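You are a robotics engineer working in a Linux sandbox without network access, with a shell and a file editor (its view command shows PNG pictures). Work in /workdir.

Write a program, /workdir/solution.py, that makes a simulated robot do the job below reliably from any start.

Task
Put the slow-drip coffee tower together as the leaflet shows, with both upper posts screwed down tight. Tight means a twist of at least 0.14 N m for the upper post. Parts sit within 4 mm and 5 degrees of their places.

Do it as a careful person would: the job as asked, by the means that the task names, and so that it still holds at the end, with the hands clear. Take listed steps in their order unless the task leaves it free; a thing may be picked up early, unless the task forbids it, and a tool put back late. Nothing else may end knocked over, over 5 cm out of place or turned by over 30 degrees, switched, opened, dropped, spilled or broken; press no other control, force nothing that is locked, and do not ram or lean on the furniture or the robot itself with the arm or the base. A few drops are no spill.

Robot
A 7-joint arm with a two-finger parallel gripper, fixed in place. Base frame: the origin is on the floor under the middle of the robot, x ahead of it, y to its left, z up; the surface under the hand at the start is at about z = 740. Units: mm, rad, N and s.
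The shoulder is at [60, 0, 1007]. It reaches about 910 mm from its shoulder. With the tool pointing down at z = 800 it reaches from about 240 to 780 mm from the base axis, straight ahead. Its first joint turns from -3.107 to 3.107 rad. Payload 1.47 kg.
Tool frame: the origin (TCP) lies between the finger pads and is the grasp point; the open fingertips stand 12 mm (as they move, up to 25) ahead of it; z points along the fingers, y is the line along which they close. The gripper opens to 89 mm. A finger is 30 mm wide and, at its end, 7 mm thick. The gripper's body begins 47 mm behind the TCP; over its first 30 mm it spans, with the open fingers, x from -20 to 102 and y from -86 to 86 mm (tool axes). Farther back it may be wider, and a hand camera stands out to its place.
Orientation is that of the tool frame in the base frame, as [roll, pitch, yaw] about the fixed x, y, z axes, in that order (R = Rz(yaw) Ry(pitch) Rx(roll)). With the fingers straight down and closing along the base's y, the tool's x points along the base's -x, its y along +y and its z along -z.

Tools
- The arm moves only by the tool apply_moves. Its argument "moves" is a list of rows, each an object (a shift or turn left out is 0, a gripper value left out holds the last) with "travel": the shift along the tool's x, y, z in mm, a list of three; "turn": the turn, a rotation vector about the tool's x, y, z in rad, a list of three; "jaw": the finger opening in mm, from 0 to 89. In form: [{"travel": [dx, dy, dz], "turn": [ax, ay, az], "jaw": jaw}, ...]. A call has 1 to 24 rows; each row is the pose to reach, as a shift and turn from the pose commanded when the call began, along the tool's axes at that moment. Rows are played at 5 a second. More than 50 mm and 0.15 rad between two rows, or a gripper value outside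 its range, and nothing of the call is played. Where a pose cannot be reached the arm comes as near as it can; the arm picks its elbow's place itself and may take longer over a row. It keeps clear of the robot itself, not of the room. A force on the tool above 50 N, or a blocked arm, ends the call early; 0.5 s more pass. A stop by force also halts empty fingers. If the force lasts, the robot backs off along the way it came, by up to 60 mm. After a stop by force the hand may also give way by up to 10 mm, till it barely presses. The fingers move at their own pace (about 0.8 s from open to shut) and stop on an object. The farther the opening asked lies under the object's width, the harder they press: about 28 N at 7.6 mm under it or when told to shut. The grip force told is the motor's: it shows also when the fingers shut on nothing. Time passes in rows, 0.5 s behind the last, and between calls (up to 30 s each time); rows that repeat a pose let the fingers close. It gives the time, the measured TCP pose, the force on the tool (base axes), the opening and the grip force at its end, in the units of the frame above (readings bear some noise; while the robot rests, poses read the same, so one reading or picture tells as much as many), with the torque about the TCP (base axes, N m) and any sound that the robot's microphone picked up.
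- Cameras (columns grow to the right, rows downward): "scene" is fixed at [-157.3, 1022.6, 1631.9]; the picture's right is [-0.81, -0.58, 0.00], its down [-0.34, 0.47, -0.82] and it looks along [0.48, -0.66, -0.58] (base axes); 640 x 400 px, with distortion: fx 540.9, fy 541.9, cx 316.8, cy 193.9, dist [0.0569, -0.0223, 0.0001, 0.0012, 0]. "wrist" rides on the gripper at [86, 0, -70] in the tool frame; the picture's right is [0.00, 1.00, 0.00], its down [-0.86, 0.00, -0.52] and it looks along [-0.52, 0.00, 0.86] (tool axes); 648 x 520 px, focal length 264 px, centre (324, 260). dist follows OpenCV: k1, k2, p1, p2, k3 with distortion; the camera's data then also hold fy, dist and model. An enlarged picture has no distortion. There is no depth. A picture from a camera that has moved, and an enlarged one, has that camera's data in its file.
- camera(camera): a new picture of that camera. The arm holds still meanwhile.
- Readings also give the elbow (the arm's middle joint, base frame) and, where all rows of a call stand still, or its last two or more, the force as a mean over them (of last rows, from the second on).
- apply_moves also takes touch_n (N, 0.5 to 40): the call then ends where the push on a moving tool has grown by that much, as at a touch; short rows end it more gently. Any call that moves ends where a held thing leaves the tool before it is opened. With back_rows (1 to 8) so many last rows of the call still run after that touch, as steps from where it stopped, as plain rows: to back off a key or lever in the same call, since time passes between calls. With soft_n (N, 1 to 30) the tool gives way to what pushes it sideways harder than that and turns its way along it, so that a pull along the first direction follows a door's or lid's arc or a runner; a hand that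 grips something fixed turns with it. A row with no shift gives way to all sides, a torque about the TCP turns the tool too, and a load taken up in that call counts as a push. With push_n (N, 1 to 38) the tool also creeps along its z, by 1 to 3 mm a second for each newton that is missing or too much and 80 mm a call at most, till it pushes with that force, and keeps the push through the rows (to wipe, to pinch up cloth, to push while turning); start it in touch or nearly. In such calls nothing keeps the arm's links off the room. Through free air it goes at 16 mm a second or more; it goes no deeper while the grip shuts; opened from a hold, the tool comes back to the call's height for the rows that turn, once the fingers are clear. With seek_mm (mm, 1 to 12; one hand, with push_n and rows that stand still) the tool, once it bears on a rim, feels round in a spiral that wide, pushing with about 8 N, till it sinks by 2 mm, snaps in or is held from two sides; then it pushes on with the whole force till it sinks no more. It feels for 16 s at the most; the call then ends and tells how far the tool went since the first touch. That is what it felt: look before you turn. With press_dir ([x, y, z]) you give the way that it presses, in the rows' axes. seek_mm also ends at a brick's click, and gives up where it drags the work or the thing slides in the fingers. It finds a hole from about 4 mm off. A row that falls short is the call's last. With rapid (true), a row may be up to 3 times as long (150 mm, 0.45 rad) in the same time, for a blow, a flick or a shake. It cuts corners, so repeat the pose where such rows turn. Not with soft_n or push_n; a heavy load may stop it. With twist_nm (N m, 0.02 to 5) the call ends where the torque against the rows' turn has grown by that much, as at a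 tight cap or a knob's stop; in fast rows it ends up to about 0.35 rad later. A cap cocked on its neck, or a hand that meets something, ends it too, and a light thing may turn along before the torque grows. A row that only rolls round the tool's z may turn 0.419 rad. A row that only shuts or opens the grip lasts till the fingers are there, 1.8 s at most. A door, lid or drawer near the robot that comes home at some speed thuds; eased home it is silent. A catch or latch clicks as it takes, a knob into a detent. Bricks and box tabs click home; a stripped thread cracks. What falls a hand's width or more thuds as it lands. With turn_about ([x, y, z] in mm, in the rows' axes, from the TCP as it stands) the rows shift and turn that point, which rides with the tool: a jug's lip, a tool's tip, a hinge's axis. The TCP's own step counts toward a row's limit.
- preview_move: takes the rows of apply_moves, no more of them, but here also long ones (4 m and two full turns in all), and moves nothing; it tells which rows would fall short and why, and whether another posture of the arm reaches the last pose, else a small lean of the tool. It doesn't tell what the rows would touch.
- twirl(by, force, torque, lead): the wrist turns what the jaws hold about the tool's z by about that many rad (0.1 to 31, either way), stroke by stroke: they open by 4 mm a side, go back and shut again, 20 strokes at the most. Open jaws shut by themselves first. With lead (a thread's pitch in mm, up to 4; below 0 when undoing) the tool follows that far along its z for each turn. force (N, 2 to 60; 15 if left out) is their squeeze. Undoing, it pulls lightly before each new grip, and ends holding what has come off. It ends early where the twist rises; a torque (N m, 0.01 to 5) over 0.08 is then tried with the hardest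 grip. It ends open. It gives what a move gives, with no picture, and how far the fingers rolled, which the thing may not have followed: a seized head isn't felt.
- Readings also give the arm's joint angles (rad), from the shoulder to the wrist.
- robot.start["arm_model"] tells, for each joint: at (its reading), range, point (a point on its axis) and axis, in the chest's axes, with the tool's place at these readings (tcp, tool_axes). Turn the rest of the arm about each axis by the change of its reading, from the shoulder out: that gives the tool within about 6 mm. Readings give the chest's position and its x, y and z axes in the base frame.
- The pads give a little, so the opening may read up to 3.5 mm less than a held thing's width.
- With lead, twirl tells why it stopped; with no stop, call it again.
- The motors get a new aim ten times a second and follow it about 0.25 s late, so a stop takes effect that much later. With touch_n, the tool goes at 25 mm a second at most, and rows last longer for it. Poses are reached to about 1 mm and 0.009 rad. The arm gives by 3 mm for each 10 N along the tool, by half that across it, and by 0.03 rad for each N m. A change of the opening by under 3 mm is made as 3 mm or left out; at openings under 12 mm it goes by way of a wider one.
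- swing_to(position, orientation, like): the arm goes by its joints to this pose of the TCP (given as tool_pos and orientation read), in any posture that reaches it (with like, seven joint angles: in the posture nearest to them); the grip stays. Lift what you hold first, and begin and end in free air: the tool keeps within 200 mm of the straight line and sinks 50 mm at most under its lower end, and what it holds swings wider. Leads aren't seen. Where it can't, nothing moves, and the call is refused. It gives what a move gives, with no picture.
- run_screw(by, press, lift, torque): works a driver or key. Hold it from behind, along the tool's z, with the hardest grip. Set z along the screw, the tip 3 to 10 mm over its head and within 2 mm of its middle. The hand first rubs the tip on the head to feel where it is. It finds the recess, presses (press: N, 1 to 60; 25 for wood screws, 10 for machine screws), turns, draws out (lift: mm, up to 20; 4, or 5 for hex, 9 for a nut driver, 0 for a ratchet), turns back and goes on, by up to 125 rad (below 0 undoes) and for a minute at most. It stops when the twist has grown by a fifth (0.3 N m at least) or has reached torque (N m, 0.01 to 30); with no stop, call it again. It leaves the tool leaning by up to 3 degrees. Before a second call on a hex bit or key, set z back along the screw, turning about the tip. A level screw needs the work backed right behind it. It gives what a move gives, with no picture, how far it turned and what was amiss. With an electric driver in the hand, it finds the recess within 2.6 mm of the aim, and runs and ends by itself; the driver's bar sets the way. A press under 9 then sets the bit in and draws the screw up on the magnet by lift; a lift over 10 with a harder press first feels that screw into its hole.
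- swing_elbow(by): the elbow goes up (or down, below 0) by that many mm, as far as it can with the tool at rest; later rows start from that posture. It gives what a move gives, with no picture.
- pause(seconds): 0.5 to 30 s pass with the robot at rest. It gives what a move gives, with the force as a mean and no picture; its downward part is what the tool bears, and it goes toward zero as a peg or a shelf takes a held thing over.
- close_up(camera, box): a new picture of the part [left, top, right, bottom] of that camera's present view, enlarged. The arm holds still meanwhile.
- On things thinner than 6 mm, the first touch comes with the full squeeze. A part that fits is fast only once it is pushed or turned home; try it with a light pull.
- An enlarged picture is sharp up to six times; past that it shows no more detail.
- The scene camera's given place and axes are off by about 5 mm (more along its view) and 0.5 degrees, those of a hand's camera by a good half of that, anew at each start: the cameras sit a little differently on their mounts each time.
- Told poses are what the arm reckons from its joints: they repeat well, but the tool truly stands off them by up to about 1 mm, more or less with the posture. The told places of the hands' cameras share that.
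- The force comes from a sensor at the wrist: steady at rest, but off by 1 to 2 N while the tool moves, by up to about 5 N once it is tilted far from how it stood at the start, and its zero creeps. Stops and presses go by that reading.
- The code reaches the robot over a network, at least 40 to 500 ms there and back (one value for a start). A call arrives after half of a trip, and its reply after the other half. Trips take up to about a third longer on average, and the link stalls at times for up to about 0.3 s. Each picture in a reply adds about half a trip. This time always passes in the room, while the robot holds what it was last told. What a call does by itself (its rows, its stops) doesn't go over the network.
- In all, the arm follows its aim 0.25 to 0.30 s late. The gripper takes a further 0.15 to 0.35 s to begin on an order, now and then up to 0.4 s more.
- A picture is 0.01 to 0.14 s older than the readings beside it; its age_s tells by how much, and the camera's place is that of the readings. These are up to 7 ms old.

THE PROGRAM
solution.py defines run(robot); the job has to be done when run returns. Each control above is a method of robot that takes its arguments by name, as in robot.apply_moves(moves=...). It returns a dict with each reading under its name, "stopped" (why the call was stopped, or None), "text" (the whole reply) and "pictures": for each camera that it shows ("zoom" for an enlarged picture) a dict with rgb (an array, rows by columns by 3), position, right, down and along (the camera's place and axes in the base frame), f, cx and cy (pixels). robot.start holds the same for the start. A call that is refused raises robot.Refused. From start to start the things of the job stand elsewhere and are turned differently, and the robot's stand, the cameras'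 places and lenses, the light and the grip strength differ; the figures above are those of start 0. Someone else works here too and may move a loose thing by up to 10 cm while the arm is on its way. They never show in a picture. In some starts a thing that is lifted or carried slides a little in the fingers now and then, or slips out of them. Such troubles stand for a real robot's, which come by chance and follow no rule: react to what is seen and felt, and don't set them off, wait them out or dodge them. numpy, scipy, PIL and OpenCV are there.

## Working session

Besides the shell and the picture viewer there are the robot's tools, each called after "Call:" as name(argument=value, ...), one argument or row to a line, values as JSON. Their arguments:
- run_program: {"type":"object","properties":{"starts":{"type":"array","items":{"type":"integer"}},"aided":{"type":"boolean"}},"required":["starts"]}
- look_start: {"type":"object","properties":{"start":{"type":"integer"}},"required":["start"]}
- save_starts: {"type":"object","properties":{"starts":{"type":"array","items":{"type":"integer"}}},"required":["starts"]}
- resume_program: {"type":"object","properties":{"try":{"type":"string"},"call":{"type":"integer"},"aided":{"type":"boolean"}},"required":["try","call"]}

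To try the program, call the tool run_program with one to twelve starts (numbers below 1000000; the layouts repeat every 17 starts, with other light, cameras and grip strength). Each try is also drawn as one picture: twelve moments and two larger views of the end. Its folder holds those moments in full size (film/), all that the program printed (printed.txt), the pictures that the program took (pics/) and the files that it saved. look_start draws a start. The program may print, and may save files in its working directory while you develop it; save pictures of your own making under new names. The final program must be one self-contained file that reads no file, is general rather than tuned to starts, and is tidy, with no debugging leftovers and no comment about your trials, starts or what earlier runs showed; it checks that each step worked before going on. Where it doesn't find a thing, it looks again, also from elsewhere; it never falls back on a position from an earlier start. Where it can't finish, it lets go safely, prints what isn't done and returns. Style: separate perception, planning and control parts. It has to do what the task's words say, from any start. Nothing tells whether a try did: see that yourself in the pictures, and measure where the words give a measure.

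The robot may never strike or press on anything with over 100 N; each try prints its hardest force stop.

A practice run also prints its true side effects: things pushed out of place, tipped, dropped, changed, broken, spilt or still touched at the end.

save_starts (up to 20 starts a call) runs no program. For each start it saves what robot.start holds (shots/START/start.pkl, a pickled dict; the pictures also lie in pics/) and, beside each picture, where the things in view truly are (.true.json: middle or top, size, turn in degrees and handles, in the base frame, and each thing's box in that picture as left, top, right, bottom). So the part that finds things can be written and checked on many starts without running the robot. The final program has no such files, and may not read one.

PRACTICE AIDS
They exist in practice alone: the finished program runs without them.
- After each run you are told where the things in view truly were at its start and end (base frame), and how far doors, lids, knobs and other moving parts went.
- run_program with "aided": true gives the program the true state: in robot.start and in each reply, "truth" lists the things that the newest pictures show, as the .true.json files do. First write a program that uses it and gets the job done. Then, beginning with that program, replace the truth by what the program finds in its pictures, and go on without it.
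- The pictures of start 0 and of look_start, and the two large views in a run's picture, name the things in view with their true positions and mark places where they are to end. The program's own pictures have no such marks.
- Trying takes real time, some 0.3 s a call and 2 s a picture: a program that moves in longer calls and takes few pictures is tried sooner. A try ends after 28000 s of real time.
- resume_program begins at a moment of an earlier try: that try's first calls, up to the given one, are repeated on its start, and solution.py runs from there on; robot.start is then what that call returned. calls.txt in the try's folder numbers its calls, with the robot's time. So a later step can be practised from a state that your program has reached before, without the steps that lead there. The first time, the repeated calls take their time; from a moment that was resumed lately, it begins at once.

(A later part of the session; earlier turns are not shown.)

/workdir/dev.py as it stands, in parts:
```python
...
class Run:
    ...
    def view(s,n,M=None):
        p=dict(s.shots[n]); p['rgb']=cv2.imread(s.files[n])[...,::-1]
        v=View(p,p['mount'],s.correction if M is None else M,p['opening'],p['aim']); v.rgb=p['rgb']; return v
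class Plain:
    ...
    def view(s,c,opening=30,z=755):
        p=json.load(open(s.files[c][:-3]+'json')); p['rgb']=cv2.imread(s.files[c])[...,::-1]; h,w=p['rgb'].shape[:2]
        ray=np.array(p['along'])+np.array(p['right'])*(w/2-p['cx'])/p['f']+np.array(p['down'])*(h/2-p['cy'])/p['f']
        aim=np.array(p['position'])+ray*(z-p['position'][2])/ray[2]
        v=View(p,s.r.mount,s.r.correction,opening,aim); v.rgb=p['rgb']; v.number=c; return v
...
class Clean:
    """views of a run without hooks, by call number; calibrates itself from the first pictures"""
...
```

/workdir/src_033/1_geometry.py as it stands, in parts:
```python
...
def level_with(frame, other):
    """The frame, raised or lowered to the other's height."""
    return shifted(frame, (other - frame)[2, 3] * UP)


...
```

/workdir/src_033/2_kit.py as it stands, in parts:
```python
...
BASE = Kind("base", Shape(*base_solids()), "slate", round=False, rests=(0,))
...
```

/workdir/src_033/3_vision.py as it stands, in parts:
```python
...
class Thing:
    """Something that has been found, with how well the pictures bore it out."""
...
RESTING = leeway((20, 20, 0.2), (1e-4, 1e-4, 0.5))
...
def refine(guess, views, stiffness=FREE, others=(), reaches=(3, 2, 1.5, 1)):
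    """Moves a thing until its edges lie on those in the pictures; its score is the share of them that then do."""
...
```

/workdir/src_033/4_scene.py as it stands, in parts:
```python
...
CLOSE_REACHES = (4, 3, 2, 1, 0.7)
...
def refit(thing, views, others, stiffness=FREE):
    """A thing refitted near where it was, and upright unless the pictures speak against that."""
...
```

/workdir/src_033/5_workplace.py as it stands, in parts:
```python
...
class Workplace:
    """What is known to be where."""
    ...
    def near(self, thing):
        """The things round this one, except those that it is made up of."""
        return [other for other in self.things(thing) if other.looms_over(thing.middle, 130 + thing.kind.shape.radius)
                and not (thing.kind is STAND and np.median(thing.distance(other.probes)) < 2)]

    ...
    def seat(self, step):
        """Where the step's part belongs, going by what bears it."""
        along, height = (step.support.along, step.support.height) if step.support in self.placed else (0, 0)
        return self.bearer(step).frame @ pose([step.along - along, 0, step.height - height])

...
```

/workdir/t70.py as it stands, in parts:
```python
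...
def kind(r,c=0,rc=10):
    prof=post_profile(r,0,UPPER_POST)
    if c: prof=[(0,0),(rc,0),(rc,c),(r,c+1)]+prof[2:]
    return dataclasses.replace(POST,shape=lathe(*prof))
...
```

Call:
run_program(
  starts=[284,285,286,287,288,289,290,291,292,293,294,295],
)

```text
start 284: the program ran to its end; ended at 1589 s after 704 calls; force stops 0; side effects: none; picture: runs/033_start284/film.png
truly, at the start (base frame, mm): tower base middle [487.0, -19.0, 793.0], turned 21.0 degrees; drip server middle [331.0, 403.0, 762.0], turned -56.0 degrees; server funnel middle [358.0, 276.0, 757.0], turned 169.0 degrees; grounds cylinder middle [542.0, 282.0, 786.0], turned -92.0 degrees; drip spreader middle [489.0, 373.0, 763.0], turned -76.0 degrees; drip valve middle [345.0, 204.0, 757.0], turned -122.0 degrees; water globe middle [504.0, 206.0, 784.0], turned 90.0 degrees; globe lid middle [472.0, 284.0, 764.0], turned -92.0 degrees; post finial middle [398.0, 484.0, 752.0], turned 101.0 degrees; tower shelf middle [615.0, 280.0, 762.0], turned -92.0 degrees; drip server middle [395.0, -154.0, 768.0], turned -106.0 degrees; server funnel middle [397.0, -374.0, 759.0], turned -1.0 degrees; grounds cylinder middle [537.0, -300.0, 786.0], turned -90.0 degrees; drip spreader middle [431.0, -470.0, 753.0], turned 119.0 degrees; drip valve middle [509.0, -152.0, 757.0], turned -145.0 degrees; water globe middle [537.0, -215.0, 790.0], turned -90.0 degrees
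truly, at the end (base frame, mm): tower base middle [484.0, -18.0, 793.0], turned 22.0 degrees; drip server middle [527.0, -1.0, 774.0], turned -122.0 degrees; server funnel middle [443.0, -34.0, 799.0], turned 159.0 degrees; grounds cylinder middle [526.0, -2.0, 851.0], turned -134.0 degrees; drip spreader middle [444.0, -35.0, 886.0], turned -134.0 degrees; drip valve middle [527.0, -1.0, 927.0], turned -158.0 degrees; water globe middle [528.0, -1.0, 966.0], turned 91.0 degrees; globe lid middle [444.0, -35.0, 1007.0], turned -130.0 degrees; post finial middle [584.0, 22.0, 938.0], turned -156.0 degrees; tower shelf middle [485.0, -18.0, 922.0], turned -158.0 degrees; drip server middle [442.0, -34.0, 774.0], turned -16.0 degrees; server funnel middle [527.0, -1.0, 799.0], turned 78.0 degrees; grounds cylinder middle [443.0, -35.0, 851.0], turned -42.0 degrees; drip spreader middle [526.0, -2.0, 886.0], turned 61.0 degrees; drip valve middle [443.0, -35.0, 927.0], turned -99.0 degrees; water globe middle [443.0, -35.0, 966.0], turned -62.0 degrees
Trouble: a funnel could not be lifted.
The tower is complete.

start 285: the program ran to its end; ended at 1746 s after 746 calls; force stops 0; side effects: none; picture: runs/033_start285/film.png
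truly, at the start (base frame, mm): tower base middle [385.0, 467.0, 793.0], turned -40.0 degrees; drip server middle [-79.0, 609.0, 762.0], turned -136.0 degrees; server funnel middle [104.0, 588.0, 759.0], turned -150.0 degrees; grounds cylinder middle [167.0, 663.0, 786.0], turned -45.0 degrees; drip spreader middle [6.0, 699.0, 759.0], turned 153.0 degrees; drip valve middle [178.0, 553.0, 769.0], turned -45.0 degrees; water globe middle [227.0, 603.0, 790.0], turned -45.0 degrees; globe lid middle [101.0, 460.0, 759.0], turned 131.0 degrees; post finial middle [60.0, 798.0, 752.0], turned 94.0 degrees; tower shelf middle [219.0, 714.0, 762.0], turned -45.0 degrees; drip server middle [411.0, 198.0, 772.0], turned 35.0 degrees; server funnel middle [493.0, 139.0, 759.0], turned -45.0 degrees; grounds cylinder middle [631.0, 50.0, 774.0], turned -88.0 degrees; drip spreader middle [553.0, 79.0, 763.0], turned -45.0 degrees; drip valve middle [379.0, 267.0, 757.0], turned 137.0 degrees; water globe middle [532.0, 299.0, 790.0], turned -45.0 degrees
truly, at the end (base frame, mm): tower base middle [385.0, 467.0, 793.0], turned -41.0 degrees; drip server middle [352.0, 498.0, 774.0], turned -142.0 degrees; server funnel middle [352.0, 499.0, 799.0], turned -163.0 degrees; grounds cylinder middle [419.0, 439.0, 851.0], turned -14.0 degrees; drip spreader middle [352.0, 497.0, 886.0], turned 74.0 degrees; drip valve middle [352.0, 497.0, 927.0], turned -51.0 degrees; water globe middle [352.0, 497.0, 966.0], turned -47.0 degrees; globe lid middle [353.0, 497.0, 1007.0], turned 147.0 degrees; post finial middle [303.0, 538.0, 938.0], turned 72.0 degrees; tower shelf middle [385.0, 468.0, 829.0], turned -41.0 degrees; drip server middle [419.0, 439.0, 774.0], turned 136.0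 degrees; server funnel middle [420.0, 438.0, 799.0], turned -28.0 degrees; grounds cylinder middle [351.0, 497.0, 851.0], turned 6.0 degrees; drip spreader middle [419.0, 439.0, 886.0], turned -8.0 degrees; drip valve middle [420.0, 440.0, 927.0], turned 146.0 degrees; water globe middle [420.0, 440.0, 966.0], turned -26.0 degrees
Trouble: a finial could not be lifted.
The tower is complete.

start 286: the program ran to its end; ended at 1885 s after 764 calls; force stops 0; side effects: none; picture: runs/033_start286/film.png
truly, at the start (base frame, mm): tower base middle [481.0, -17.0, 793.0], turned -149.0 degrees; drip server middle [298.0, 208.0, 769.0], turned -80.0 degrees; server funnel middle [347.0, 300.0, 759.0], turned -90.0 degrees; grounds cylinder middle [487.0, 300.0, 786.0], turned -90.0 degrees; drip spreader middle [505.0, 468.0, 753.0], turned -118.0 degrees; drip valve middle [294.0, 357.0, 757.0], turned 159.0 degrees; water globe middle [487.0, 215.0, 790.0], turned -90.0 degrees; globe lid middle [417.0, 300.0, 764.0], turned -90.0 degrees; post finial middle [364.0, 458.0, 752.0], turned 136.0 degrees; tower shelf middle [560.0, 300.0, 762.0], turned -90.0 degrees; drip server middle [335.0, -194.0, 772.0], turned 125.0 degrees; server funnel middle [347.0, -300.0, 759.0], turned -90.0 degrees; grounds cylinder middle [481.0, -336.0, 784.0], turned 92.0 degrees; drip spreader middle [418.0, -369.0, 763.0], turned 142.0 degrees; drip valve middle [425.0, -251.0, 767.0], turned 153.0 degrees; water globe middle [445.0, -181.0, 784.0], turned -146.0 degrees
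truly, at the end (base frame, mm): tower base middle [481.0, -17.0, 793.0], turned -149.0 degrees; drip server middle [520.0, 6.0, 774.0], turned 162.0 degrees; server funnel middle [520.0, 6.0, 799.0], turned -141.0 degrees; grounds cylinder middle [522.0, 5.0, 851.0], turned -127.0 degrees; drip spreader middle [521.0, 5.0, 886.0], turned -65.0 degrees; drip valve middle [521.0, 6.0, 927.0], turned 105.0 degrees; water globe middle [521.0, 6.0, 966.0], turned -117.0 degrees; globe lid middle [444.0, -40.0, 1007.0], turned -147.0 degrees; post finial middle [574.0, 38.0, 938.0], turned 139.0 degrees; tower shelf middle [482.0, -18.0, 922.0], turned -149.0 degrees; drip server middle [443.0, -42.0, 774.0], turned 170.0 degrees; server funnel middle [443.0, -42.0, 799.0], turned -51.0 degrees; grounds cylinder middle [444.0, -40.0, 851.0], turned 159.0 degrees; drip spreader middle [444.0, -40.0, 886.0], turned 180.0 degrees; drip valve middle [444.0, -41.0, 927.0], turned -163.0 degrees; water globe middle [444.0, -41.0, 966.0], turned -126.0 degrees
Trouble: a move was stopped (stopped in row 6: the held thing left the tool; the commanded pose is now the measured one).
The tower is complete.

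start 287: the program ran to its end; ended at 2009 s after 811 calls; force stops 0; side effects: none; picture: runs/033_start287/film.png
truly, at the start (base frame, mm): tower base middle [395.0, 422.0, 793.0], turned 74.0 degrees; drip server middle [117.0, 506.0, 772.0], turned 14.0 degrees; server funnel middle [-28.0, 551.0, 749.0], turned -65.0 degrees; grounds cylinder middle [185.0, 682.0, 775.0], turned -157.0 degrees; drip spreader middle [43.0, 630.0, 763.0], turned 99.0 degrees; drip valve middle [171.0, 466.0, 767.0], turned -2.0 degrees; water globe middle [274.0, 571.0, 790.0], turned -42.0 degrees; globe lid middle [164.0, 576.0, 764.0], turned -42.0 degrees; post finial middle [97.0, 715.0, 752.0], turned 101.0 degrees; tower shelf middle [261.0, 683.0, 762.0], turned -43.0 degrees; drip server middle [409.0, 189.0, 769.0], turned 130.0 degrees; server funnel middle [560.0, 124.0, 759.0], turned 128.0 degrees; grounds cylinder middle [627.0, 203.0, 786.0], turned -45.0 degrees; drip spreader middle [766.0, 105.0, 753.0], turned -24.0 degrees; drip valve middle [515.0, 309.0, 757.0], turned -168.0 degrees; water globe middle [567.0, 263.0, 790.0], turned -45.0 degrees
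truly, at the end (base frame, mm): tower base middle [395.0, 422.0, 793.0], turned 74.0 degrees; drip server middle [407.0, 466.0, 774.0], turned -55.0 degrees; server funnel middle [407.0, 465.0, 799.0], turned -85.0 degrees; grounds cylinder middle [383.0, 379.0, 851.0], turned 56.0 degrees; drip spreader middle [383.0, 379.0, 886.0], turned 62.0 degrees; drip valve middle [408.0, 467.0, 927.0], turned -7.0 degrees; water globe middle [408.0, 467.0, 966.0], turned -56.0 degrees; globe lid middle [383.0, 382.0, 1007.0], turned -74.0 degrees; post finial middle [425.0, 526.0, 938.0], turned 42.0 degrees; tower shelf middle [395.0, 423.0, 829.0], turned -106.0 degrees; drip server middle [383.0, 380.0, 774.0], turned -125.0 degrees; server funnel middle [384.0, 381.0, 799.0], turned 169.0 degrees; grounds cylinder middle [408.0, 466.0, 851.0], turned 7.0 degrees; drip spreader middle [409.0, 466.0, 886.0], turned -75.0 degrees; drip valve middle [383.0, 381.0, 927.0], turned -110.0 degrees; water globe middle [383.0, 381.0, 966.0], turned -30.0 degrees
The tower is complete.

start 288: the program ran to its end; ended at 1586 s after 747 calls; force stops 0; side effects: none; picture: runs/033_start288/film.png
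truly, at the start (base frame, mm): tower base middle [418.0, 403.0, 793.0], turned -138.0 degrees; drip server middle [223.0, 425.0, 772.0], turned 96.0 degrees; server funnel middle [122.0, 472.0, 759.0], turned -125.0 degrees; grounds cylinder middle [238.0, 592.0, 786.0], turned -45.0 degrees; drip spreader middle [31.0, 587.0, 758.0], turned -15.0 degrees; drip valve middle [236.0, 512.0, 767.0], turned -140.0 degrees; water globe middle [298.0, 532.0, 790.0], turned -45.0 degrees; globe lid middle [189.0, 542.0, 764.0], turned -45.0 degrees; post finial middle [174.0, 606.0, 762.0], turned 149.0 degrees; tower shelf middle [290.0, 644.0, 762.0], turned -45.0 degrees; drip server middle [462.0, 110.0, 769.0], turned -180.0 degrees; server funnel middle [637.0, 60.0, 759.0], turned -70.0 degrees; grounds cylinder middle [602.0, 137.0, 784.0], turned 127.0 degrees; drip spreader middle [752.0, 59.0, 760.0], turned 89.0 degrees; drip valve middle [454.0, 217.0, 757.0], turned -179.0 degrees; water globe middle [608.0, 233.0, 790.0], turned -45.0 degrees
truly, at the end (base frame, mm): tower base middle [418.0, 403.0, 793.0], turned -138.0 degrees; drip server middle [385.0, 373.0, 774.0], turned 75.0 degrees; server funnel middle [385.0, 374.0, 799.0], turned -168.0 degrees; grounds cylinder middle [384.0, 374.0, 851.0], turned -89.0 degrees; drip spreader middle [385.0, 375.0, 886.0], turned -46.0 degrees; drip valve middle [452.0, 434.0, 927.0], turned -156.0 degrees; water globe middle [385.0, 375.0, 966.0], turned -59.0 degrees; globe lid middle [385.0, 375.0, 1007.0], turned -75.0 degrees; post finial middle [338.0, 332.0, 938.0], turned 113.0 degrees; tower shelf middle [418.0, 403.0, 829.0], turned -139.0 degrees; drip server middle [452.0, 433.0, 774.0],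 turned -150.0 degrees; server funnel middle [452.0, 433.0, 799.0], turned -8.0 degrees; grounds cylinder middle [453.0, 433.0, 851.0], turned 127.0 degrees; drip spreader middle [453.0, 434.0, 886.0], turned -147.0 degrees; drip valve middle [384.0, 375.0, 927.0], turned -155.0 degrees; water globe middle [453.0, 434.0, 966.0], turned -29.0 degrees
The tower is complete.

start 289: the program ran to its end; ended at 1584 s after 697 calls; force stops 0; side effects: none; picture: runs/033_start289/film.png
truly, at the start (base frame, mm): tower base middle [522.0, 74.0, 793.0], turned -152.0 degrees; drip server middle [369.0, 248.0, 772.0], turned 34.0 degrees; server funnel middle [365.0, 435.0, 759.0], turned -154.0 degrees; grounds cylinder middle [537.0, 350.0, 786.0], turned -90.0 degrees; drip spreader middle [518.0, 515.0, 753.0], turned -4.0 degrees; drip valve middle [444.0, 293.0, 767.0], turned 88.0 degrees; water globe middle [537.0, 265.0, 790.0], turned -90.0 degrees; globe lid middle [467.0, 350.0, 764.0], turned -90.0 degrees; post finial middle [416.0, 524.0, 752.0], turned 2.0 degrees; tower shelf middle [610.0, 350.0, 762.0], turned -90.0 degrees; drip server middle [370.0, -129.0, 772.0], turned 178.0 degrees; server funnel middle [396.0, -221.0, 759.0], turned 73.0 degrees; grounds cylinder middle [497.0, -412.0, 774.0], turned -32.0 degrees; drip spreader middle [414.0, -403.0, 753.0], turned -67.0 degrees; drip valve middle [428.0, -83.0, 757.0], turned -33.0 degrees; water globe middle [499.0, -94.0, 766.0], turned 63.0 degrees
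truly, at the end (base frame, mm): tower base middle [522.0, 74.0, 793.0], turned -152.0 degrees; drip server middle [563.0, 96.0, 774.0], turned -22.0 degrees; server funnel middle [563.0, 96.0, 799.0], turned 162.0 degrees; grounds cylinder middle [483.0, 54.0, 851.0], turned -128.0 degrees; drip spreader middle [563.0, 96.0, 886.0], turned -26.0 degrees; drip valve middle [563.0, 96.0, 927.0], turned 69.0 degrees; water globe middle [563.0, 96.0, 966.0], turned -109.0 degrees; globe lid middle [485.0, 52.0, 1007.0], turned -124.0 degrees; post finial middle [618.0, 125.0, 938.0], turned 34.0 degrees; tower shelf middle [522.0, 75.0, 829.0], turned -152.0 degrees; drip server middle [484.0, 53.0, 774.0], turned -158.0 degrees; server funnel middle [484.0, 53.0, 799.0], turned 105.0 degrees; grounds cylinder middle [563.0, 96.0, 851.0], turned 7.0 degrees; drip spreader middle [484.0, 54.0, 886.0], turned -29.0 degrees; drip valve middle [484.0, 53.0, 927.0], turned -14.0 degrees; water globe middle [485.0, 53.0, 966.0], turned -53.0 degrees
The tower is complete.

start 290: the program ran to its end; ended at 1688 s after 723 calls; force stops 0; side effects: none; picture: runs/033_start290/film.png
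truly, at the start (base frame, mm): tower base middle [411.0, 456.0, 793.0], turned 42.0 degrees; drip server middle [52.0, 479.0, 762.0], turned -136.0 degrees; server funnel middle [-83.0, 655.0, 749.0], turned 11.0 degrees; grounds cylinder middle [167.0, 663.0, 786.0], turned -45.0 degrees; drip spreader middle [34.0, 590.0, 763.0], turned -3.0 degrees; drip valve middle [143.0, 554.0, 767.0], turned -89.0 degrees; water globe middle [227.0, 603.0, 790.0], turned -45.0 degrees; globe lid middle [-49.0, 576.0, 754.0], turned 124.0 degrees; post finial middle [12.0, 725.0, 749.0], turned -2.0 degrees; tower shelf middle [219.0, 714.0, 762.0], turned -45.0 degrees; drip server middle [433.0, 200.0, 772.0], turned -45.0 degrees; server funnel middle [493.0, 139.0, 759.0], turned -45.0 degrees; grounds cylinder middle [626.0, 39.0, 774.0], turned -77.0 degrees; drip spreader middle [577.0, 94.0, 763.0], turned -128.0 degrees; drip valve middle [402.0, 251.0, 757.0], turned -153.0 degrees; water globe middle [532.0, 299.0, 790.0], turned -45.0 degrees
truly, at the end (base frame, mm): tower base middle [411.0, 456.0, 793.0], turned 42.0 degrees; drip server middle [444.0, 486.0, 774.0], turned -151.0 degrees; server funnel middle [444.0, 486.0, 799.0], turned -94.0 degrees; grounds cylinder middle [378.0, 426.0, 851.0], turned -74.0 degrees; drip spreader middle [378.0, 427.0, 886.0], turned -33.0 degrees; drip valve middle [445.0, 486.0, 927.0], turned -99.0 degrees; water globe middle [445.0, 487.0, 966.0], turned -71.0 degrees; globe lid middle [445.0, 486.0, 1007.0], turned 93.0 degrees; post finial middle [491.0, 528.0, 938.0], turned -4.0 degrees; tower shelf middle [411.0, 456.0, 922.0], turned -138.0 degrees; drip server middle [377.0, 426.0, 774.0], turned -75.0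 degrees; server funnel middle [378.0, 426.0, 799.0], turned 0.0 degrees; grounds cylinder middle [445.0, 486.0, 851.0], turned -1.0 degrees; drip spreader middle [444.0, 485.0, 886.0], turned -93.0 degrees; drip valve middle [377.0, 426.0, 927.0], turned -134.0 degrees; water globe middle [377.0, 426.0, 966.0], turned -16.0 degrees
The tower is complete.

start 291: the program ran to its end; ended at 1435 s after 661 calls; force stops 0; side effects: none; picture: runs/033_start291/film.png
truly, at the start (base frame, mm): tower base middle [607.0, 177.0, 793.0], turned -27.0 degrees; drip server middle [490.0, 377.0, 772.0], turned -76.0 degrees; server funnel middle [475.0, 461.0, 759.0], turned -157.0 degrees; grounds cylinder middle [637.0, 450.0, 786.0], turned -90.0 degrees; drip spreader middle [594.0, 634.0, 753.0], turned -81.0 degrees; drip valve middle [567.0, 413.0, 767.0], turned -75.0 degrees; water globe middle [637.0, 365.0, 790.0], turned -90.0 degrees; globe lid middle [443.0, 574.0, 755.0], turned 1.0 degrees; post finial middle [554.0, 490.0, 762.0], turned 22.0 degrees; tower shelf middle [710.0, 450.0, 762.0], turned -90.0 degrees; drip server middle [497.0, -65.0, 772.0], turned -90.0 degrees; server funnel middle [497.0, -150.0, 759.0], turned -90.0 degrees; grounds cylinder middle [637.0, -150.0, 786.0], turned -90.0 degrees; drip spreader middle [497.0, -235.0, 763.0], turned -90.0 degrees; drip valve middle [624.0, -87.0, 767.0], turned -81.0 degrees; water globe middle [623.0, 28.0, 774.0], turned 174.0 degrees
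truly, at the end (base frame, mm): tower base middle [607.0, 177.0, 793.0], turned -27.0 degrees; drip server middle [568.0, 197.0, 774.0], turned -122.0 degrees; server funnel middle [568.0, 197.0, 799.0], turned -177.0 degrees; grounds cylinder middle [648.0, 157.0, 851.0], turned -128.0 degrees; drip spreader middle [568.0, 198.0, 886.0], turned -106.0 degrees; drip valve middle [567.0, 198.0, 927.0], turned -110.0 degrees; water globe middle [568.0, 198.0, 966.0], turned -95.0 degrees; globe lid middle [568.0, 198.0, 1007.0], turned -17.0 degrees; post finial middle [511.0, 226.0, 938.0], turned 0.0 degrees; tower shelf middle [608.0, 177.0, 829.0], turned 153.0 degrees; drip server middle [647.0, 157.0, 774.0], turned -30.0 degrees; server funnel middle [647.0, 157.0, 799.0], turned -65.0 degrees; grounds cylinder middle [568.0, 198.0, 851.0], turned -55.0 degrees; drip spreader middle [649.0, 156.0, 886.0], turned -40.0 degrees; drip valve middle [648.0, 158.0, 927.0], turned -45.0 degrees; water globe middle [649.0, 158.0, 966.0], turned -174.0 degrees
The tower is complete.

start 292: the program ran to its end; ended at 1668 s after 712 calls; force stops 0; side effects: none; picture: runs/033_start292/film.png
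truly, at the start (base frame, mm): tower base middle [520.0, 134.0, 793.0], turned 11.0 degrees; drip server middle [341.0, 309.0, 768.0], turned -98.0 degrees; server funnel middle [457.0, 378.0, 759.0], turned 109.0 degrees; grounds cylinder middle [537.0, 400.0, 786.0], turned -90.0 degrees; drip spreader middle [490.0, 507.0, 763.0], turned -165.0 degrees; drip valve middle [312.0, 382.0, 757.0], turned 88.0 degrees; water globe middle [537.0, 315.0, 790.0], turned -90.0 degrees; globe lid middle [335.0, 540.0, 754.0], turned -136.0 degrees; post finial middle [503.0, 574.0, 752.0], turned 102.0 degrees; tower shelf middle [610.0, 400.0, 762.0], turned -90.0 degrees; drip server middle [374.0, -60.0, 770.0], turned 154.0 degrees; server funnel middle [414.0, -373.0, 749.0], turned 156.0 degrees; grounds cylinder middle [403.0, -204.0, 784.0], turned 38.0 degrees; drip spreader middle [450.0, -285.0, 763.0], turned 41.0 degrees; drip valve middle [558.0, -12.0, 757.0], turned -70.0 degrees; water globe middle [537.0, -115.0, 790.0], turned -90.0 degrees
truly, at the end (base frame, mm): tower base middle [520.0, 134.0, 793.0], turned 11.0 degrees; drip server middle [564.0, 142.0, 774.0], turned -118.0 degrees; server funnel middle [477.0, 126.0, 799.0], turned 162.0 degrees; grounds cylinder middle [477.0, 126.0, 851.0], turned -114.0 degrees; drip spreader middle [477.0, 126.0, 886.0], turned 174.0 degrees; drip valve middle [566.0, 143.0, 927.0], turned 79.0 degrees; water globe middle [477.0, 126.0, 966.0], turned -99.0 degrees; globe lid middle [567.0, 142.0, 1007.0], turned -113.0 degrees; post finial middle [414.0, 114.0, 938.0], turned 90.0 degrees; tower shelf middle [521.0, 134.0, 829.0], turned -170.0 degrees; drip server middle [477.0, 126.0, 774.0],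 turned -108.0 degrees; server funnel middle [564.0, 142.0, 799.0], turned 89.0 degrees; grounds cylinder middle [565.0, 142.0, 851.0], turned 121.0 degrees; drip spreader middle [566.0, 143.0, 886.0], turned 81.0 degrees; drip valve middle [476.0, 125.0, 927.0], turned -63.0 degrees; water globe middle [566.0, 143.0, 966.0], turned -51.0 degrees
The tower is complete.

start 293: the program ran to its end; ended at 1469 s after 694 calls; force stops 0; side effects: none; picture: runs/033_start293/film.png
truly, at the start (base frame, mm): tower base middle [487.0, 326.0, 793.0], turned -132.0 degrees; drip server middle [136.0, 384.0, 762.0], turned -177.0 degrees; server funnel middle [64.0, 463.0, 749.0], turned 163.0 degrees; grounds cylinder middle [244.0, 585.0, 786.0], turned -47.0 degrees; drip spreader middle [59.0, 651.0, 753.0], turned -135.0 degrees; drip valve middle [6.0, 506.0, 757.0], turned 62.0 degrees; water globe middle [302.0, 524.0, 790.0], turned -47.0 degrees; globe lid middle [197.0, 516.0, 764.0], turned 135.0 degrees; post finial middle [96.0, 550.0, 762.0], turned 25.0 degrees; tower shelf middle [297.0, 635.0, 762.0], turned -47.0 degrees; drip server middle [470.0, 149.0, 772.0], turned 165.0 degrees; server funnel middle [595.0, 37.0, 759.0], turned -139.0 degrees; grounds cylinder middle [662.0, 168.0, 786.0], turned -45.0 degrees; drip spreader middle [762.0, 68.0, 759.0], turned 152.0 degrees; drip valve middle [587.0, 161.0, 767.0], turned 57.0 degrees; water globe middle [602.0, 228.0, 790.0], turned -45.0 degrees
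truly, at the end (base frame, mm): tower base middle [487.0, 326.0, 793.0], turned -132.0 degrees; drip server middle [518.0, 360.0, 774.0], turned 156.0 degrees; server funnel middle [518.0, 360.0, 799.0], turned 141.0 degrees; grounds cylinder middle [518.0, 360.0, 851.0], turned -121.0 degrees; drip spreader middle [518.0, 360.0, 886.0], turned -142.0 degrees; drip valve middle [516.0, 359.0, 927.0], turned 18.0 degrees; water globe middle [516.0, 359.0, 966.0], turned -67.0 degrees; globe lid middle [516.0, 359.0, 1007.0], turned 105.0 degrees; post finial middle [559.0, 406.0, 938.0], turned -23.0 degrees; tower shelf middle [487.0, 326.0, 922.0], turned -132.0 degrees; drip server middle [458.0, 293.0, 774.0], turned 179.0 degrees; server funnel middle [457.0, 293.0, 799.0], turned -103.0 degrees; grounds cylinder middle [458.0, 293.0, 851.0], turned -15.0 degrees; drip spreader middle [458.0, 293.0, 886.0], turned 180.0 degrees; drip valve middle [456.0, 293.0, 927.0], turned 53.0 degrees; water globe middle [457.0, 293.0, 966.0], turned -43.0 degrees
Trouble: a lid is not where it was.
The tower is complete.

start 294: the program ran to its end; ended at 1817 s after 859 calls; force stops 0; side effects: none; picture: runs/033_start294/film.png
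truly, at the start (base frame, mm): tower base middle [377.0, 433.0, 793.0], turned 38.0 degrees; drip server middle [13.0, 501.0, 762.0], turned -142.0 degrees; server funnel middle [92.0, 449.0, 749.0], turned 77.0 degrees; grounds cylinder middle [170.0, 671.0, 786.0], turned -42.0 degrees; drip spreader middle [0.0, 690.0, 760.0], turned 159.0 degrees; drip valve middle [147.0, 609.0, 767.0], turned -4.0 degrees; water globe middle [233.0, 614.0, 790.0], turned -42.0 degrees; globe lid middle [-43.0, 578.0, 754.0], turned -153.0 degrees; post finial middle [104.0, 664.0, 762.0], turned 140.0 degrees; tower shelf middle [218.0, 725.0, 762.0], turned -42.0 degrees; drip server middle [433.0, 200.0, 772.0], turned -45.0 degrees; server funnel middle [493.0, 139.0, 759.0], turned -45.0 degrees; grounds cylinder middle [752.0, 171.0, 774.0], turned 136.0 degrees; drip spreader middle [573.0, 55.0, 763.0], turned -30.0 degrees; drip valve middle [426.0, 279.0, 757.0], turned 5.0 degrees; water globe middle [456.0, 338.0, 766.0], turned 49.0 degrees
truly, at the end (base frame, mm): tower base middle [377.0, 433.0, 793.0], turned 38.0 degrees; drip server middle [413.0, 460.0, 774.0], turned -152.0 degrees; server funnel middle [344.0, 402.0, 799.0], turned 43.0 degrees; grounds cylinder middle [342.0, 406.0, 851.0], turned -90.0 degrees; drip spreader middle [414.0, 460.0, 886.0], turned 92.0 degrees; drip valve middle [414.0, 461.0, 927.0], turned -40.0 degrees; water globe middle [414.0, 462.0, 966.0], turned -56.0 degrees; globe lid middle [413.0, 462.0, 1007.0], turned -153.0 degrees; post finial middle [292.0, 366.0, 938.0], turned 128.0 degrees; tower shelf middle [378.0, 433.0, 922.0], turned -142.0 degrees; drip server middle [343.0, 404.0, 774.0], turned -18.0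 degrees; server funnel middle [413.0, 459.0, 799.0], turned -7.0 degrees; grounds cylinder middle [413.0, 461.0, 851.0], turned -149.0 degrees; drip spreader middle [343.0, 406.0, 886.0], turned 29.0 degrees; drip valve middle [343.0, 406.0, 927.0], turned 34.0 degrees; water globe middle [344.0, 406.0, 966.0], turned -52.0 degrees
Trouble: a move was stopped (stopped in row 9: the held thing left the tool; the commanded pose is now the measured one).
Trouble: a move was stopped (stopped in row 3: the held thing left the tool; the commanded pose is now the measured one).
Trouble: a finial is not where it was.
The tower is complete.

start 295: the program ran to its end; ended at 1691 s after 787 calls; force stops 0; side effects: none; picture: runs/033_start295/film.png
truly, at the start (base frame, mm): tower base middle [455.0, 458.0, 793.0], turned 43.0 degrees; drip server middle [199.0, 504.0, 772.0], turned -45.0 degrees; server funnel middle [139.0, 564.0, 759.0], turned -45.0 degrees; grounds cylinder middle [238.0, 663.0, 786.0], turned -45.0 degrees; drip spreader middle [119.0, 647.0, 763.0], turned -146.0 degrees; drip valve middle [130.0, 465.0, 757.0], turned -96.0 degrees; water globe middle [396.0, 520.0, 766.0], turned -171.0 degrees; globe lid middle [189.0, 613.0, 764.0], turned -45.0 degrees; post finial middle [24.0, 664.0, 752.0], turned -65.0 degrees; tower shelf middle [290.0, 714.0, 762.0], turned -45.0 degrees; drip server middle [503.0, 200.0, 772.0], turned -45.0 degrees; server funnel middle [643.0, 92.0, 759.0], turned 16.0 degrees; grounds cylinder middle [662.0, 239.0, 786.0], turned -45.0 degrees; drip spreader middle [735.0, 65.0, 753.0], turned 33.0 degrees; drip valve middle [469.0, 265.0, 757.0], turned -22.0 degrees; water globe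 middle [602.0, 299.0, 790.0], turned -45.0 degrees
truly, at the end (base frame, mm): tower base middle [454.0, 457.0, 793.0], turned 43.0 degrees; drip server middle [421.0, 427.0, 774.0], turned -146.0 degrees; server funnel middle [421.0, 427.0, 799.0], turned -52.0 degrees; grounds cylinder middle [422.0, 427.0, 851.0], turned -63.0 degrees; drip spreader middle [422.0, 428.0, 886.0], turned -179.0 degrees; drip valve middle [488.0, 488.0, 927.0], turned -90.0 degrees; water globe middle [422.0, 426.0, 966.0], turned 42.0 degrees; globe lid middle [422.0, 427.0, 1007.0], turned -75.0 degrees; post finial middle [375.0, 384.0, 938.0], turned 24.0 degrees; tower shelf middle [454.0, 457.0, 829.0], turned -137.0 degrees; drip server middle [488.0, 488.0, 774.0], turned 30.0 degrees; server funnel middle [489.0, 488.0, 799.0], turned 46.0 degrees; grounds cylinder middle [487.0, 488.0, 851.0], turned 62.0 degrees; drip spreader middle [488.0, 488.0, 886.0], turned -60.0 degrees; drip valve middle [421.0, 426.0, 927.0], turned -7.0 degrees; water globe middle [488.0, 488.0, 966.0], turned -24.0 degrees
Trouble: a move was stopped (stopped in row 6: the held thing left the tool; the commanded pose is now the measured one).
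Trouble: a move was stopped (stopped in row 6: the held thing left the tool; the commanded pose is now the measured one).
Trouble: a finial has slipped or met something.
The tower is complete.
```

```bash
cd /workdir && ls runs/033_start294 runs/033_start294/film | head -40; sed -n 1,95p src/5_workplace.py
```

```text
runs/033_start294:
calls.txt
film
film.png
pics
printed.txt
solution.py

runs/033_start294/film:
00_0s.png
01_39s.png
02_99s.png
03_175s.png
04_277s.png
05_388s.png
06_600s.png
07_869s.png
08_1120s.png
09_1313s.png
10_1621s.png
11_1817s.png


# ======================================================================================
# Perception: keeping track of the workplace
# ======================================================================================

SEATED_WITHIN, UPRIGHT_WITHIN = 3.0, np.radians(4)
PLAY = 2.2                              # of a part in its seat


class Workplace:
    """What is known to be where."""

    def __init__(self):
        self.steps, self.table, self.base = leaflet(), None, None
        self.boards, self.loose, self.placed = [], [], {}

    def things(self, *but):
        return [thing for thing in (self.base, *self.boards, *self.loose, *self.placed.values())
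                if thing is not None and thing not in but]

    def near(self, thing):
        """The things round this one, except those that it is made up of."""
        return [other for other in self.things(thing) if other.looms_over(thing.middle, 130 + thing.kind.shape.radius)
                and not (thing.kind is STAND and np.median(thing.distance(other.probes)) < 2)]

    def terrain(self, *but):
        return Terrain(self.table, self.things(*but))

    def missing(self, kind):
        return 2 - sum(thing.kind is kind for thing in self.things())

    def bearer(self, step):
        return self.placed.get(step.support, self.base)

    def landmark(self, step):
        """What to go by in finding the step's seat: its bearer, and with the base the posts once both are on."""
        posts = sum(part.kind is POST for part in self.placed.values())
        return Thing(STAND, self.base.frame) if posts == 2 and step.support is None else self.bearer(step)

    def seat(self, step):
        """Where the step's part belongs, going by what bears it."""
        along, height = (step.support.along, step.support.height) if step.support in self.placed else (0, 0)
        return self.bearer(step).frame @ pose([step.along - along, 0, step.height - height])

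    def is_seated(self, step, part, slack=1, aside=1):
        """Whether a part is in the step's seat, by bounds that are so many times as wide: all of them, or sideways."""
        off = np.linalg.norm((part.middle - Thing(step.kind, self.seat(step)).middle) / [aside, aside, 1])
        return (off < slack * SEATED_WITHIN + THREAD_LENGTH * (step.kind is POST)
                and angle_between(part.axis, UP) < slack * UPRIGHT_WITHIN)

    def burdens(self, part):
        """The loose parts that lie on this one."""
        return [other for other in self.loose if other is not part and other.middle[2] > part.middle[2]
                and part.distance(other.points - 3 * UP).min() < min(0, part.distance(other.points).min() - 1)]

    def blockers(self, step):
        """The loose parts that lie in the step's seat or over it."""
        seated = Thing(step.kind, self.seat(step)).points[::3]
        way = np.vstack([seated + rise * UP for rise in (2, 12, 22, 32)])
        return [part for part in self.loose if part.distance(way).min() < -1]

    def berths(self, part):
        """Poses to set a part aside in, the handiest first: upright, tipped to right itself, lying, or as it is."""
        kind, berths = part.kind, []
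        for board, (x, y) in product(self.boards if kind.spout else (), HOLDERS):
            holder = Thing(kind, board.frame @ pose([BOARDS[board.kind] * x, y, HOLDER_TOP - kind.entry]))
            if all(other.distance(holder.middle) > 55 for other in self.loose if other is not part):
                berths.append(holder.frame)
        terrain, attitudes = self.terrain(part), []
        spot = terrain.open_spot()
        tilts = sorted({0, kind.rights_from / 2, kind.rights_from}) * (not kind.spout) + [90, 120] * kind.round
        for tilt in np.radians(tilts):
            yaws = heading(spot) + np.radians([90, -90, 135, -135, 180, 0] if tilt or not kind.round else [0])
            attitudes += [rotation(yaw * UP) @ rotation(tilt * (Y if kind.round else X)) for yaw in yaws]
        for axes in attitudes + [part.frame[:3, :3]]:
            thing = Thing(kind, pose(axes=axes))
            thing.frame = shifted(thing.frame, spot - [*thing.middle[:2], thing.points[:, 2].min()])
            berths += [thing.frame] * bool(terrain.room(thing.points + 5 * UP))
        return berths

    def move_tower(self, frame):
        if frame[:3, 0] @ self.base.frame[:3, 0] < 0:
            frame = frame @ turned(np.pi * UP)
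        motion = level_with(frame, self.base.frame) @ inverse(self.base.frame)
        for thing in (self.base, *self.placed.values()):
            thing.frame = motion @ thing.frame

    def go_by(self, step, landmark):
        """Takes in where the step's landmark has been seen; beyond a part's play, the whole tower has moved."""
        known = self.landmark(step)
        seen = Thing(known.kind, level_with(landmark.frame, known.frame))
        if step.support is None or seen.off_by(known) > PLAY:
            self.move_tower(seen.frame @ inverse(known.frame) @ self.base.frame)
        self.bearer(step).frame = seen.frame
```

```bash
cd /workdir && export PYTHONPATH=.:$PYTHONPATH; sed -n 60,125p src/2_kit.py; grep -n "def lower" -A48 src/7_control.py
cat > tmp/fin.py <<'E'
from dev import *
from multiprocessing import Pool
def work(d):
    r=Clean(d); V=[r.view(c,30,880) for c in r.calls[-5:]]
    for v in V: v.opening=60
    b=refit(r.base,V,[]); w=Workplace(); w.base=Thing(BASE,level_with(b.frame,r.base.frame)); w.table=r.table
    for st in w.steps: w.placed[st]=Thing(st.kind,w.seat(st))
    out=[]
    for st,p in w.placed.items():
        s=refine(p,V,RESTING,w.near(p),CLOSE_REACHES); o=(s.middle-p.middle)@w.base.frame[:3,:3]; out.append((np.linalg.norm(o),f'{st.kind.name}{st.along:+.0f} {o[:2].round(1)} {s.score:.2f}'))
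    return d+' '+' | '.join(x[1] for x in sorted(out)[::-1][:4])
cv2.setNumThreads(1)
ds=[os.path.basename(d) for a in sys.argv[1:] for d in sorted(glob.glob('runs/'+a))]
with Pool(2) as p: print('\n'.join(p.map(work,ds,1)))
E
time python3 tmp/fin.py '033_*'
```

```text
def board_shape(hand):
    """A parts board with its rails, holders and peg; its frame lies on the table under the middle of its shelf."""
    holder = [(6.5, BOARD_TOP), (12, BOARD_TOP), (12, HOLDER_TOP), (6.5, HOLDER_TOP)]
    peg = [(0, BOARD_TOP), (3.7, BOARD_TOP), (3.7, PEG_TOP), (0, PEG_TOP)]
    return Shape(Block((-130, -249.5, 0), (130, 30.5, BOARD_TOP)),
                 *(Block((x - 4, -28, BOARD_TOP), (x + 4, 28, RAIL_TOP)) for x in (-80, 80)),
                 *(Lathe(holder, (hand * x, y, 0)) for x, y in HOLDERS), Lathe(peg, (hand * PEG[0], PEG[1], 0)))


BASE = Kind("base", Shape(*base_solids()), "slate", round=False, rests=(0,))
STAND = Kind("stand", Shape(*in_pairs(post_profile(9.8, LOWER_SHELF_TOP, LOWER_SHELF_TOP + UPPER_POST), POST_PITCH),
                            Block((-125, -25, LOWER_POST), (125, 25, LOWER_SHELF_TOP)), *base_solids()),
             "slate", round=False, rests=(0,))
BOARDS = {Kind("board", board_shape(hand), "wood", round=False, rests=(0,)): hand for hand in (-1, 1)}
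SHELF = Kind("shelf", shelf_shape(), "walnut", ((SHELF_WIDTH, 0, SHELF_THICKNESS),), STUD, round=False,
             rests=(0, BOARD_TOP, RAIL_TOP), rights_from=55)
POST = Kind("post", lathe(*post_profile(9.8, 0, UPPER_POST)), "walnut", ((20, 40, UPPER_POST),), 13)
SERVER = Kind("server", lathe((0, 0), (22, 0), (22, 6.5), (27, 11), (27, 45), (24, 45), (24, 11), (0, 11), clear=True),
              "glass", ((54, 11, 45),), 6, rights_from=35)
FUNNEL = Kind("funnel", lathe((5, 0), (21, 0), (23, 2.5), (23, 7), (28, 7), (28, 18), (5, 4), telltale=6.0),
              "white", ((56, 7, 18),), 7, rights_from=70)
SPREADER = Kind("spreader", lathe((0, 0), (16.8, 0), (17.8, 1.5), (17.8, 5), (6, 5), (6, 24.6), (4.6, 26), (0, 26)),
                "steel", ((12, 5, 25), (35.6, 1.5, 5)), 12, rights_from=50)
FINIAL = Kind("finial", lathe((5.6, 0), (10, 0), (10, 12.3), (7.3, 19.6), (2, 25), (0, 25), (0, 14), (4.6, 14),
                              (4.6, 1.5)), "brass", ((20, 0, 12.5),), 13, rights_from=30)
LID = Kind("lid", lathe((0, 0), (13.8, 0), (16, 3), (16, 7), (21, 7), (21, 10), (13, 13), (6, 13), (7.5, 16), (7.5, 26),
                        (5.5, 28), (0, 28)), "walnut", ((15, 16, 26), (42, 7, 10)), 7, rights_from=65)
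CYLINDER = spouted("cylinder", Shape(
    Lathe([(0, 0), (4, 0), (6, 3), (6, 16), (22, 16), (22, 68), (19, 68), (19, 19), (0, 19)], clear=True),
    Lathe([(0, 19), (18.8, 19), (18.8, 55.6), (0, 55.6)]), step=2.0), "grounds", ((44, 16, 68),), 16)
VALVE = spouted("valve", lathe((0, 0), (4, 0), (5.8, 3), (5.8, 16), (11.85, 16), (11.85, 34), (7.8, 34), (6.55, 32.6),
                               (6.5, 21), (0, 21)), "brass", ((24.6, 18, 34),), 16)
GLOBE = spouted("globe", lathe((0, 0), (4, 0), (6, 3), (6, 12), (12, 12), (21, 19), (26.4, 28), (28, 38), (25.6, 48),
                               (20, 56), (20, 68), (17, 68), (17, 55), (24, 38), (10, 15), (0, 15)),
                "teal", ((40, 56, 68), (56, 30, 44)), 12)
PARTS = (SHELF, POST, GLOBE, FUNNEL, LID, CYLINDER, SERVER, SPREADER, VALVE, FINIAL)    # the plainest to see first


@dataclass(frozen=True, eq=False)
class Step:
    """One part of the leaflet: where its foot goes in the base's frame, and the step whose part bears it."""

    kind: Kind
    along: float
    height: float
    support: "Step" = None


def leaflet():
    """The steps in the leaflet's order."""
    def pair(kind, pitch, height, supports=(None, None)):
        return [Step(kind, side * pitch, height, support) for side, support in zip((-1, 1), supports)]

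    servers = pair(SERVER, BREWER_PITCH, PLATE)
    funnels = pair(FUNNEL, BREWER_PITCH, PLATE + 45 - FUNNEL.entry, servers)
    lower_shelf = [Step(SHELF, 0, LOWER_POST)]
    posts = pair(POST, POST_PITCH, LOWER_SHELF_TOP)
    cylinders = pair(CYLINDER, BREWER_PITCH, LOWER_SHELF_TOP - CYLINDER.entry, 2 * lower_shelf)
    spreaders = pair(SPREADER, BREWER_PITCH, cylinders[0].height + 56, cylinders)
    upper_shelf = [Step(SHELF, 0, LOWER_SHELF_TOP + UPPER_POST)]
    valves = pair(VALVE, BREWER_PITCH, UPPER_SHELF_TOP - VALVE.entry, 2 * upper_shelf)
    finials = pair(FINIAL, POST_PITCH, UPPER_SHELF_TOP, posts)
    globes = pair(GLOBE, BREWER_PITCH, valves[0].height + 34 - GLOBE.entry, valves)
    lids = pair(LID, BREWER_PITCH, globes[0].height + 68 - LID.entry, globes)
    return (servers + funnels + lower_shelf + posts + cylinders + spreaders
            + upper_shelf + valves + finials + globes + lids)
71:    def lower(self, home, touch=5.0):
72-        """Lowers the hand till it bears on something, giving way to lead-ins; tells how far short of home it is."""
73-        goal, short = shifted(home, -4 * UP), np.inf
74-        while True:
75-            self.feel([goal], 1.5, touch)
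76-            before, short = short, (self.tool - home)[2, 3]
77-            if short < 1.5 or short > before - 0.7:
78-                return short
79-            goal[:2, 3] = self.tool[:2, 3]
80-
81-    def seek(self, home, push):
82-        """Feels round for the hole under the hand and presses down there; tells how far short of home it ends."""
83-        down = -UP @ self.aim[:3, :3]
84-        self.note(self.robot.apply_moves(moves=4 * [{}], push_n=push, seek_mm=3.0, press_dir=down.tolist()))
85-        self.reckon()
86-        return (self.tool - home)[2, 3]
87-
88-    def jaw(self, opening):
89-        self.note(self.robot.apply_moves(moves=[{"jaw": float(opening)}]))
90-
91-    def swing(self, tool, joints):
92-        """Goes by the joints to a pose, in the posture nearest to these; tells whether the robot would."""
93-        angles = Rotation.from_matrix(tool[:3, :3]).as_euler("xyz")
94-        try:
95-            reply = self.note(self.robot.swing_to(position=tool[:3, 3].tolist(), orientation=angles.tolist(),
96-                                                  like=joints.tolist()))
97-        except self.robot.Refused:
98-            return False
99-        self.aim, self.readings = (self.tool, 1) if reply["stopped"] else (tool, 4)
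100-        return not reply["stopped"]
101-
102-    def repose(self, joints):
103-        """Brings the arm back to a posture that it has strayed from, by small steps and with the tool in place."""
104-        if abs(self.joints[2]) > 0.45 or abs(self.joints[4] - joints[4]) > 1.5:
105-            for like in np.linspace(self.joints, joints, 2 + int(np.abs(joints - self.joints).max() / 0.4))[1:]:
106-                self.swing(self.aim, like)
107-
108-    def travel(self, leg):
109-        """Follows poses through open air in their postures, a few at a time where the wrist is nearly straight."""
110-        while leg:
111-            count = next((k + 1 for k, (_, joints) in enumerate(leg)
112-                          if abs(joints[5]) < 0.5 and np.abs(joints - leg[0][1]).max() > 0.35), len(leg))
113-            self.repose(leg[0][1])
114-            self.follow([tool for tool, _ in leg[:count]])
115-            self.repose(leg[count - 1][1])
116-            leg = leg[count:]
117-
118-    def unwind(self):
119-        """Rolls the wrist back to the middle of its range."""multiprocessing.pool.RemoteTraceback: 
"""
Traceback (most recent call last):
  File "/workdir/tmp/fin.py", line 4, in work
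    r=Clean(d); V=[r.view(c,30,880) for c in r.calls[-5:]]
  File "/workdir/dev.py", line 64, in __init__
    b=calibrate(T.find(BASE,1,wide,[])[0],close+wide)[0]; s.base,s.correction=calibrate(b,close+wide,height); T.height=height; T.trace(wide)
                ~~~~~~~~~~~~~~~~~~~~~~^^^
IndexError: list index out of range
"""

The above exception was the direct cause of the following exception:

Traceback (most recent call last):
  File "/workdir/tmp/fin.py", line 14, in <module>
    with Pool(2) as p: print('\n'.join(p.map(work,ds,1)))
                                       ~~~~~^^^^^^^^^^^
IndexError: list index out of range

real	1m44.903s
user	3m14.164s
sys	0m0.680s
```

```bash
cd /workdir && export PYTHONPATH=.:$PYTHONPATH; python3 - <<'E'
s=open('tmp/fin.py').read()
s=s.replace("    r=Clean(d); V","    try: r=Clean(d)\n    except Exception as e: return d+' '+repr(e)\n    V")
open('tmp/fin.py','w').write(s)
E
time python3 tmp/fin.py '033_*'
```

```text
033_start284 lid+45 [ 2.  -0.4] 0.80 | server+45 [-1.4 -0.5] 0.39 | finial+108 [-0.4  1.4] 0.74 | post+108 [-0.5  1.3] 0.72
033_start285 lid-45 [ 0.6 -2.5] 0.64 | server+45 [-2.5  0.2] 0.32 | globe-45 [ 0.6 -2. ] 0.60 | funnel+45 [ 0.3 -2. ] 0.77
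033_start286 lid+45 [ 1.3 -1.4] 0.70 | cylinder+45 [ 1.2 -1.4] 0.50 | spreader+45 [ 0.8 -1.4] 0.58 | server-45 [ 0.5 -1.5] 0.39
033_start287 IndexError('list index out of range')
033_start288 spreader+45 [ 1.8 -0.4] 0.66 | lid+45 [1.5 0.8] 0.75 | cylinder-45 [-0.1  1.4] 0.56 | valve+45 [1.3 0.6] 0.75
033_start289 lid-45 [ 1.7 -1.4] 0.76 | globe-45 [ 1.9 -0.4] 0.60 | spreader+45 [ 1.6 -0.1] 0.59 | funnel-45 [ 1.3 -0.5] 0.82
033_start290 spreader-45 [1.8 0.1] 0.65 | lid+45 [ 1.4 -0.3] 0.78 | server-45 [1.3 0.1] 0.37 | globe+45 [1.3 0.2] 0.68
033_start291 lid-45 [-1.6 -1.5] 0.78 | globe-45 [-1.2 -1.6] 0.63 | valve-45 [-0.7 -1.5] 0.69 | lid+45 [-1.  -1.3] 0.76
033_start292 lid+45 [ 2.6 -0.5] 0.77 | spreader+45 [ 2.2 -0.3] 0.62 | globe+45 [ 2.1 -0.2] 0.63 | server+45 [-1.1 -1.3] 0.37
033_start293 spreader-45 [ 1.2 -0.5] 0.66 | globe+45 [-1.2  0.2] 0.64 | cylinder+45 [ 1.1 -0.5] 0.53 | valve+45 [-1.   0.6] 0.67
033_start294 funnel-45 [ 0.7 -3.3] 0.78 | globe-45 [2.1 0. ] 0.62 | globe+45 [1.6 0.5] 0.64 | lid-45 [1.6 0.2] 0.73
033_start295 funnel+45 [ 0.9 -0.7] 0.80 | spreader-45 [ 1.1 -0.1] 0.63 | cylinder-45 [0.9 0.4] 0.54 | lid+45 [ 0.8 -0.6] 0.74
real	0m34.383s
user	1m2.076s
sys	0m0.815s
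```

```bash
cd /workdir && sed -n 1,70p src/7_control.py; grep -n '"lower"' -A4 debug.py | cut -c1-250; grep -n '"is_seated"' -A4 debug.py | cut -c1-250; ls runs | cut -d_ -f1 | uniq -c | tail -8; head -20 runs/033_start287/calls.txt
```

```text
# ======================================================================================
# Control
# ======================================================================================

class Trouble(Exception):
    """Something has not gone as planned."""


class OutOfReach(Trouble):
    """The arm could not go all the way, though nothing stopped it."""


class Arm:
    """The robot's moves and the hand's readings.

    Rows count from the pose last commanded, which the hand only reaches to within a millimetre. That pose,
    the aim, is reckoned from the rows sent and from the readings since the last stop.
    """

    def __init__(self, robot):
        self.robot = robot
        self.note(robot.start)
        self.reckon()

    def note(self, reply):
        self.tool, self.joints = tool_pose(reply), np.array(reply["joint angles"])
        self.opening, self.force = reply["opening"], np.array(reply["wrist_force"])
        return reply

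    def reckon(self, sent=None):
        if sent is None or self.off_by(sent) > 3:
            self.aim, self.readings = self.tool, 1
        else:
            self.readings = min(self.readings + 1, 8)
            self.aim = between(sent, self.tool, 1 / self.readings)

    def off_by(self, target):
        return apart(self.tool, target)

    def play(self, poses, **options):
        """Plays the poses as rows; gives why they were stopped, if they were."""
        while poses:
            batch, poses = poses[:24], poses[24:]
            steps = [inverse(self.aim) @ target for target in batch]
            rows = [{"travel": step[:3, 3].tolist(), "turn": turn_of(step).tolist()} for step in steps]
            stopped = self.note(self.robot.apply_moves(moves=rows, **options))["stopped"]
            self.reckon(None if stopped else batch[-1])
            if stopped or (poses and self.off_by(batch[-1]) > 8):
                return stopped
        return None

    def follow(self, path):
        """Goes along a path through free air, easing in and out."""
        if not path:
            return
        fine = [tool for a, b in zip([self.aim] + path, path) for tool in line(a, b, STEP_SHIFT / 8, STEP_TURN / 8)]
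        rows = [fine[k] for k in range(min(3, len(fine) - 1), len(fine) - 3, 8)] + fine[-3:-2] + fine[-1:]
        stopped = self.play(rows)
        if stopped:
            raise Trouble(f"a move was stopped ({stopped})")
        if self.off_by(path[-1]) > 15:
            raise OutOfReach("a move fell short")

    def feel(self, path, step=5.0, touch=6.0):
        """Goes slowly along a path; tells whether it was stopped short of the end, as by a touch."""
        rows = [tool for a, b in zip([self.aim] + path, path) for tool in line(a, b, step, 0.04)]
        return self.play(rows, touch_n=touch) is not None or self.off_by(path[-1]) > 8

96:@wrap(Arm, "lower")
97-def _(orig, self, home, touch=5.0):
98-    a, c = (self.tool - home)[:3, 3], CALLS[0]; r = orig(self, home, touch)
99-    if touch > 5: log("    SEEK straight", touch, a[2].round(1), r.round(1))
100-    pass; log("    lower from", a, "to", (self.tool - home)[:3, 3], "calls", CALLS[0] - c, self.opening); return r
84:@wrap(Workplace, "is_seated")
85-def _(orig, self, step, part, slack=1, aside=1):
86-    r = orig(self, step, part, slack, aside)
87-    if slack == 1 and part not in self.loose and step not in self.placed: log("    seated", r, diff(Thing(step.kind, self.seat(step)), part))
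88-    return r
     12 026
     12 027
     12 028
      4 029
     10 030
     12 031
     12 032
     12 033
1 3.0 s swing_to
2 3.4 s camera
3 5.7 s apply_moves
4 6.1 s camera
5 8.6 s apply_moves
6 8.9 s camera
7 11.2 s apply_moves
8 11.6 s camera
9 13.9 s apply_moves
10 14.2 s camera
11 26.0 s swing_to
12 26.4 s camera
13 28.7 s apply_moves
14 29.1 s camera
15 31.4 s apply_moves
16 31.8 s camera
17 34.1 s apply_moves
18 34.5 s camera
19 36.7 s apply_moves
20 37.1 s camera
```

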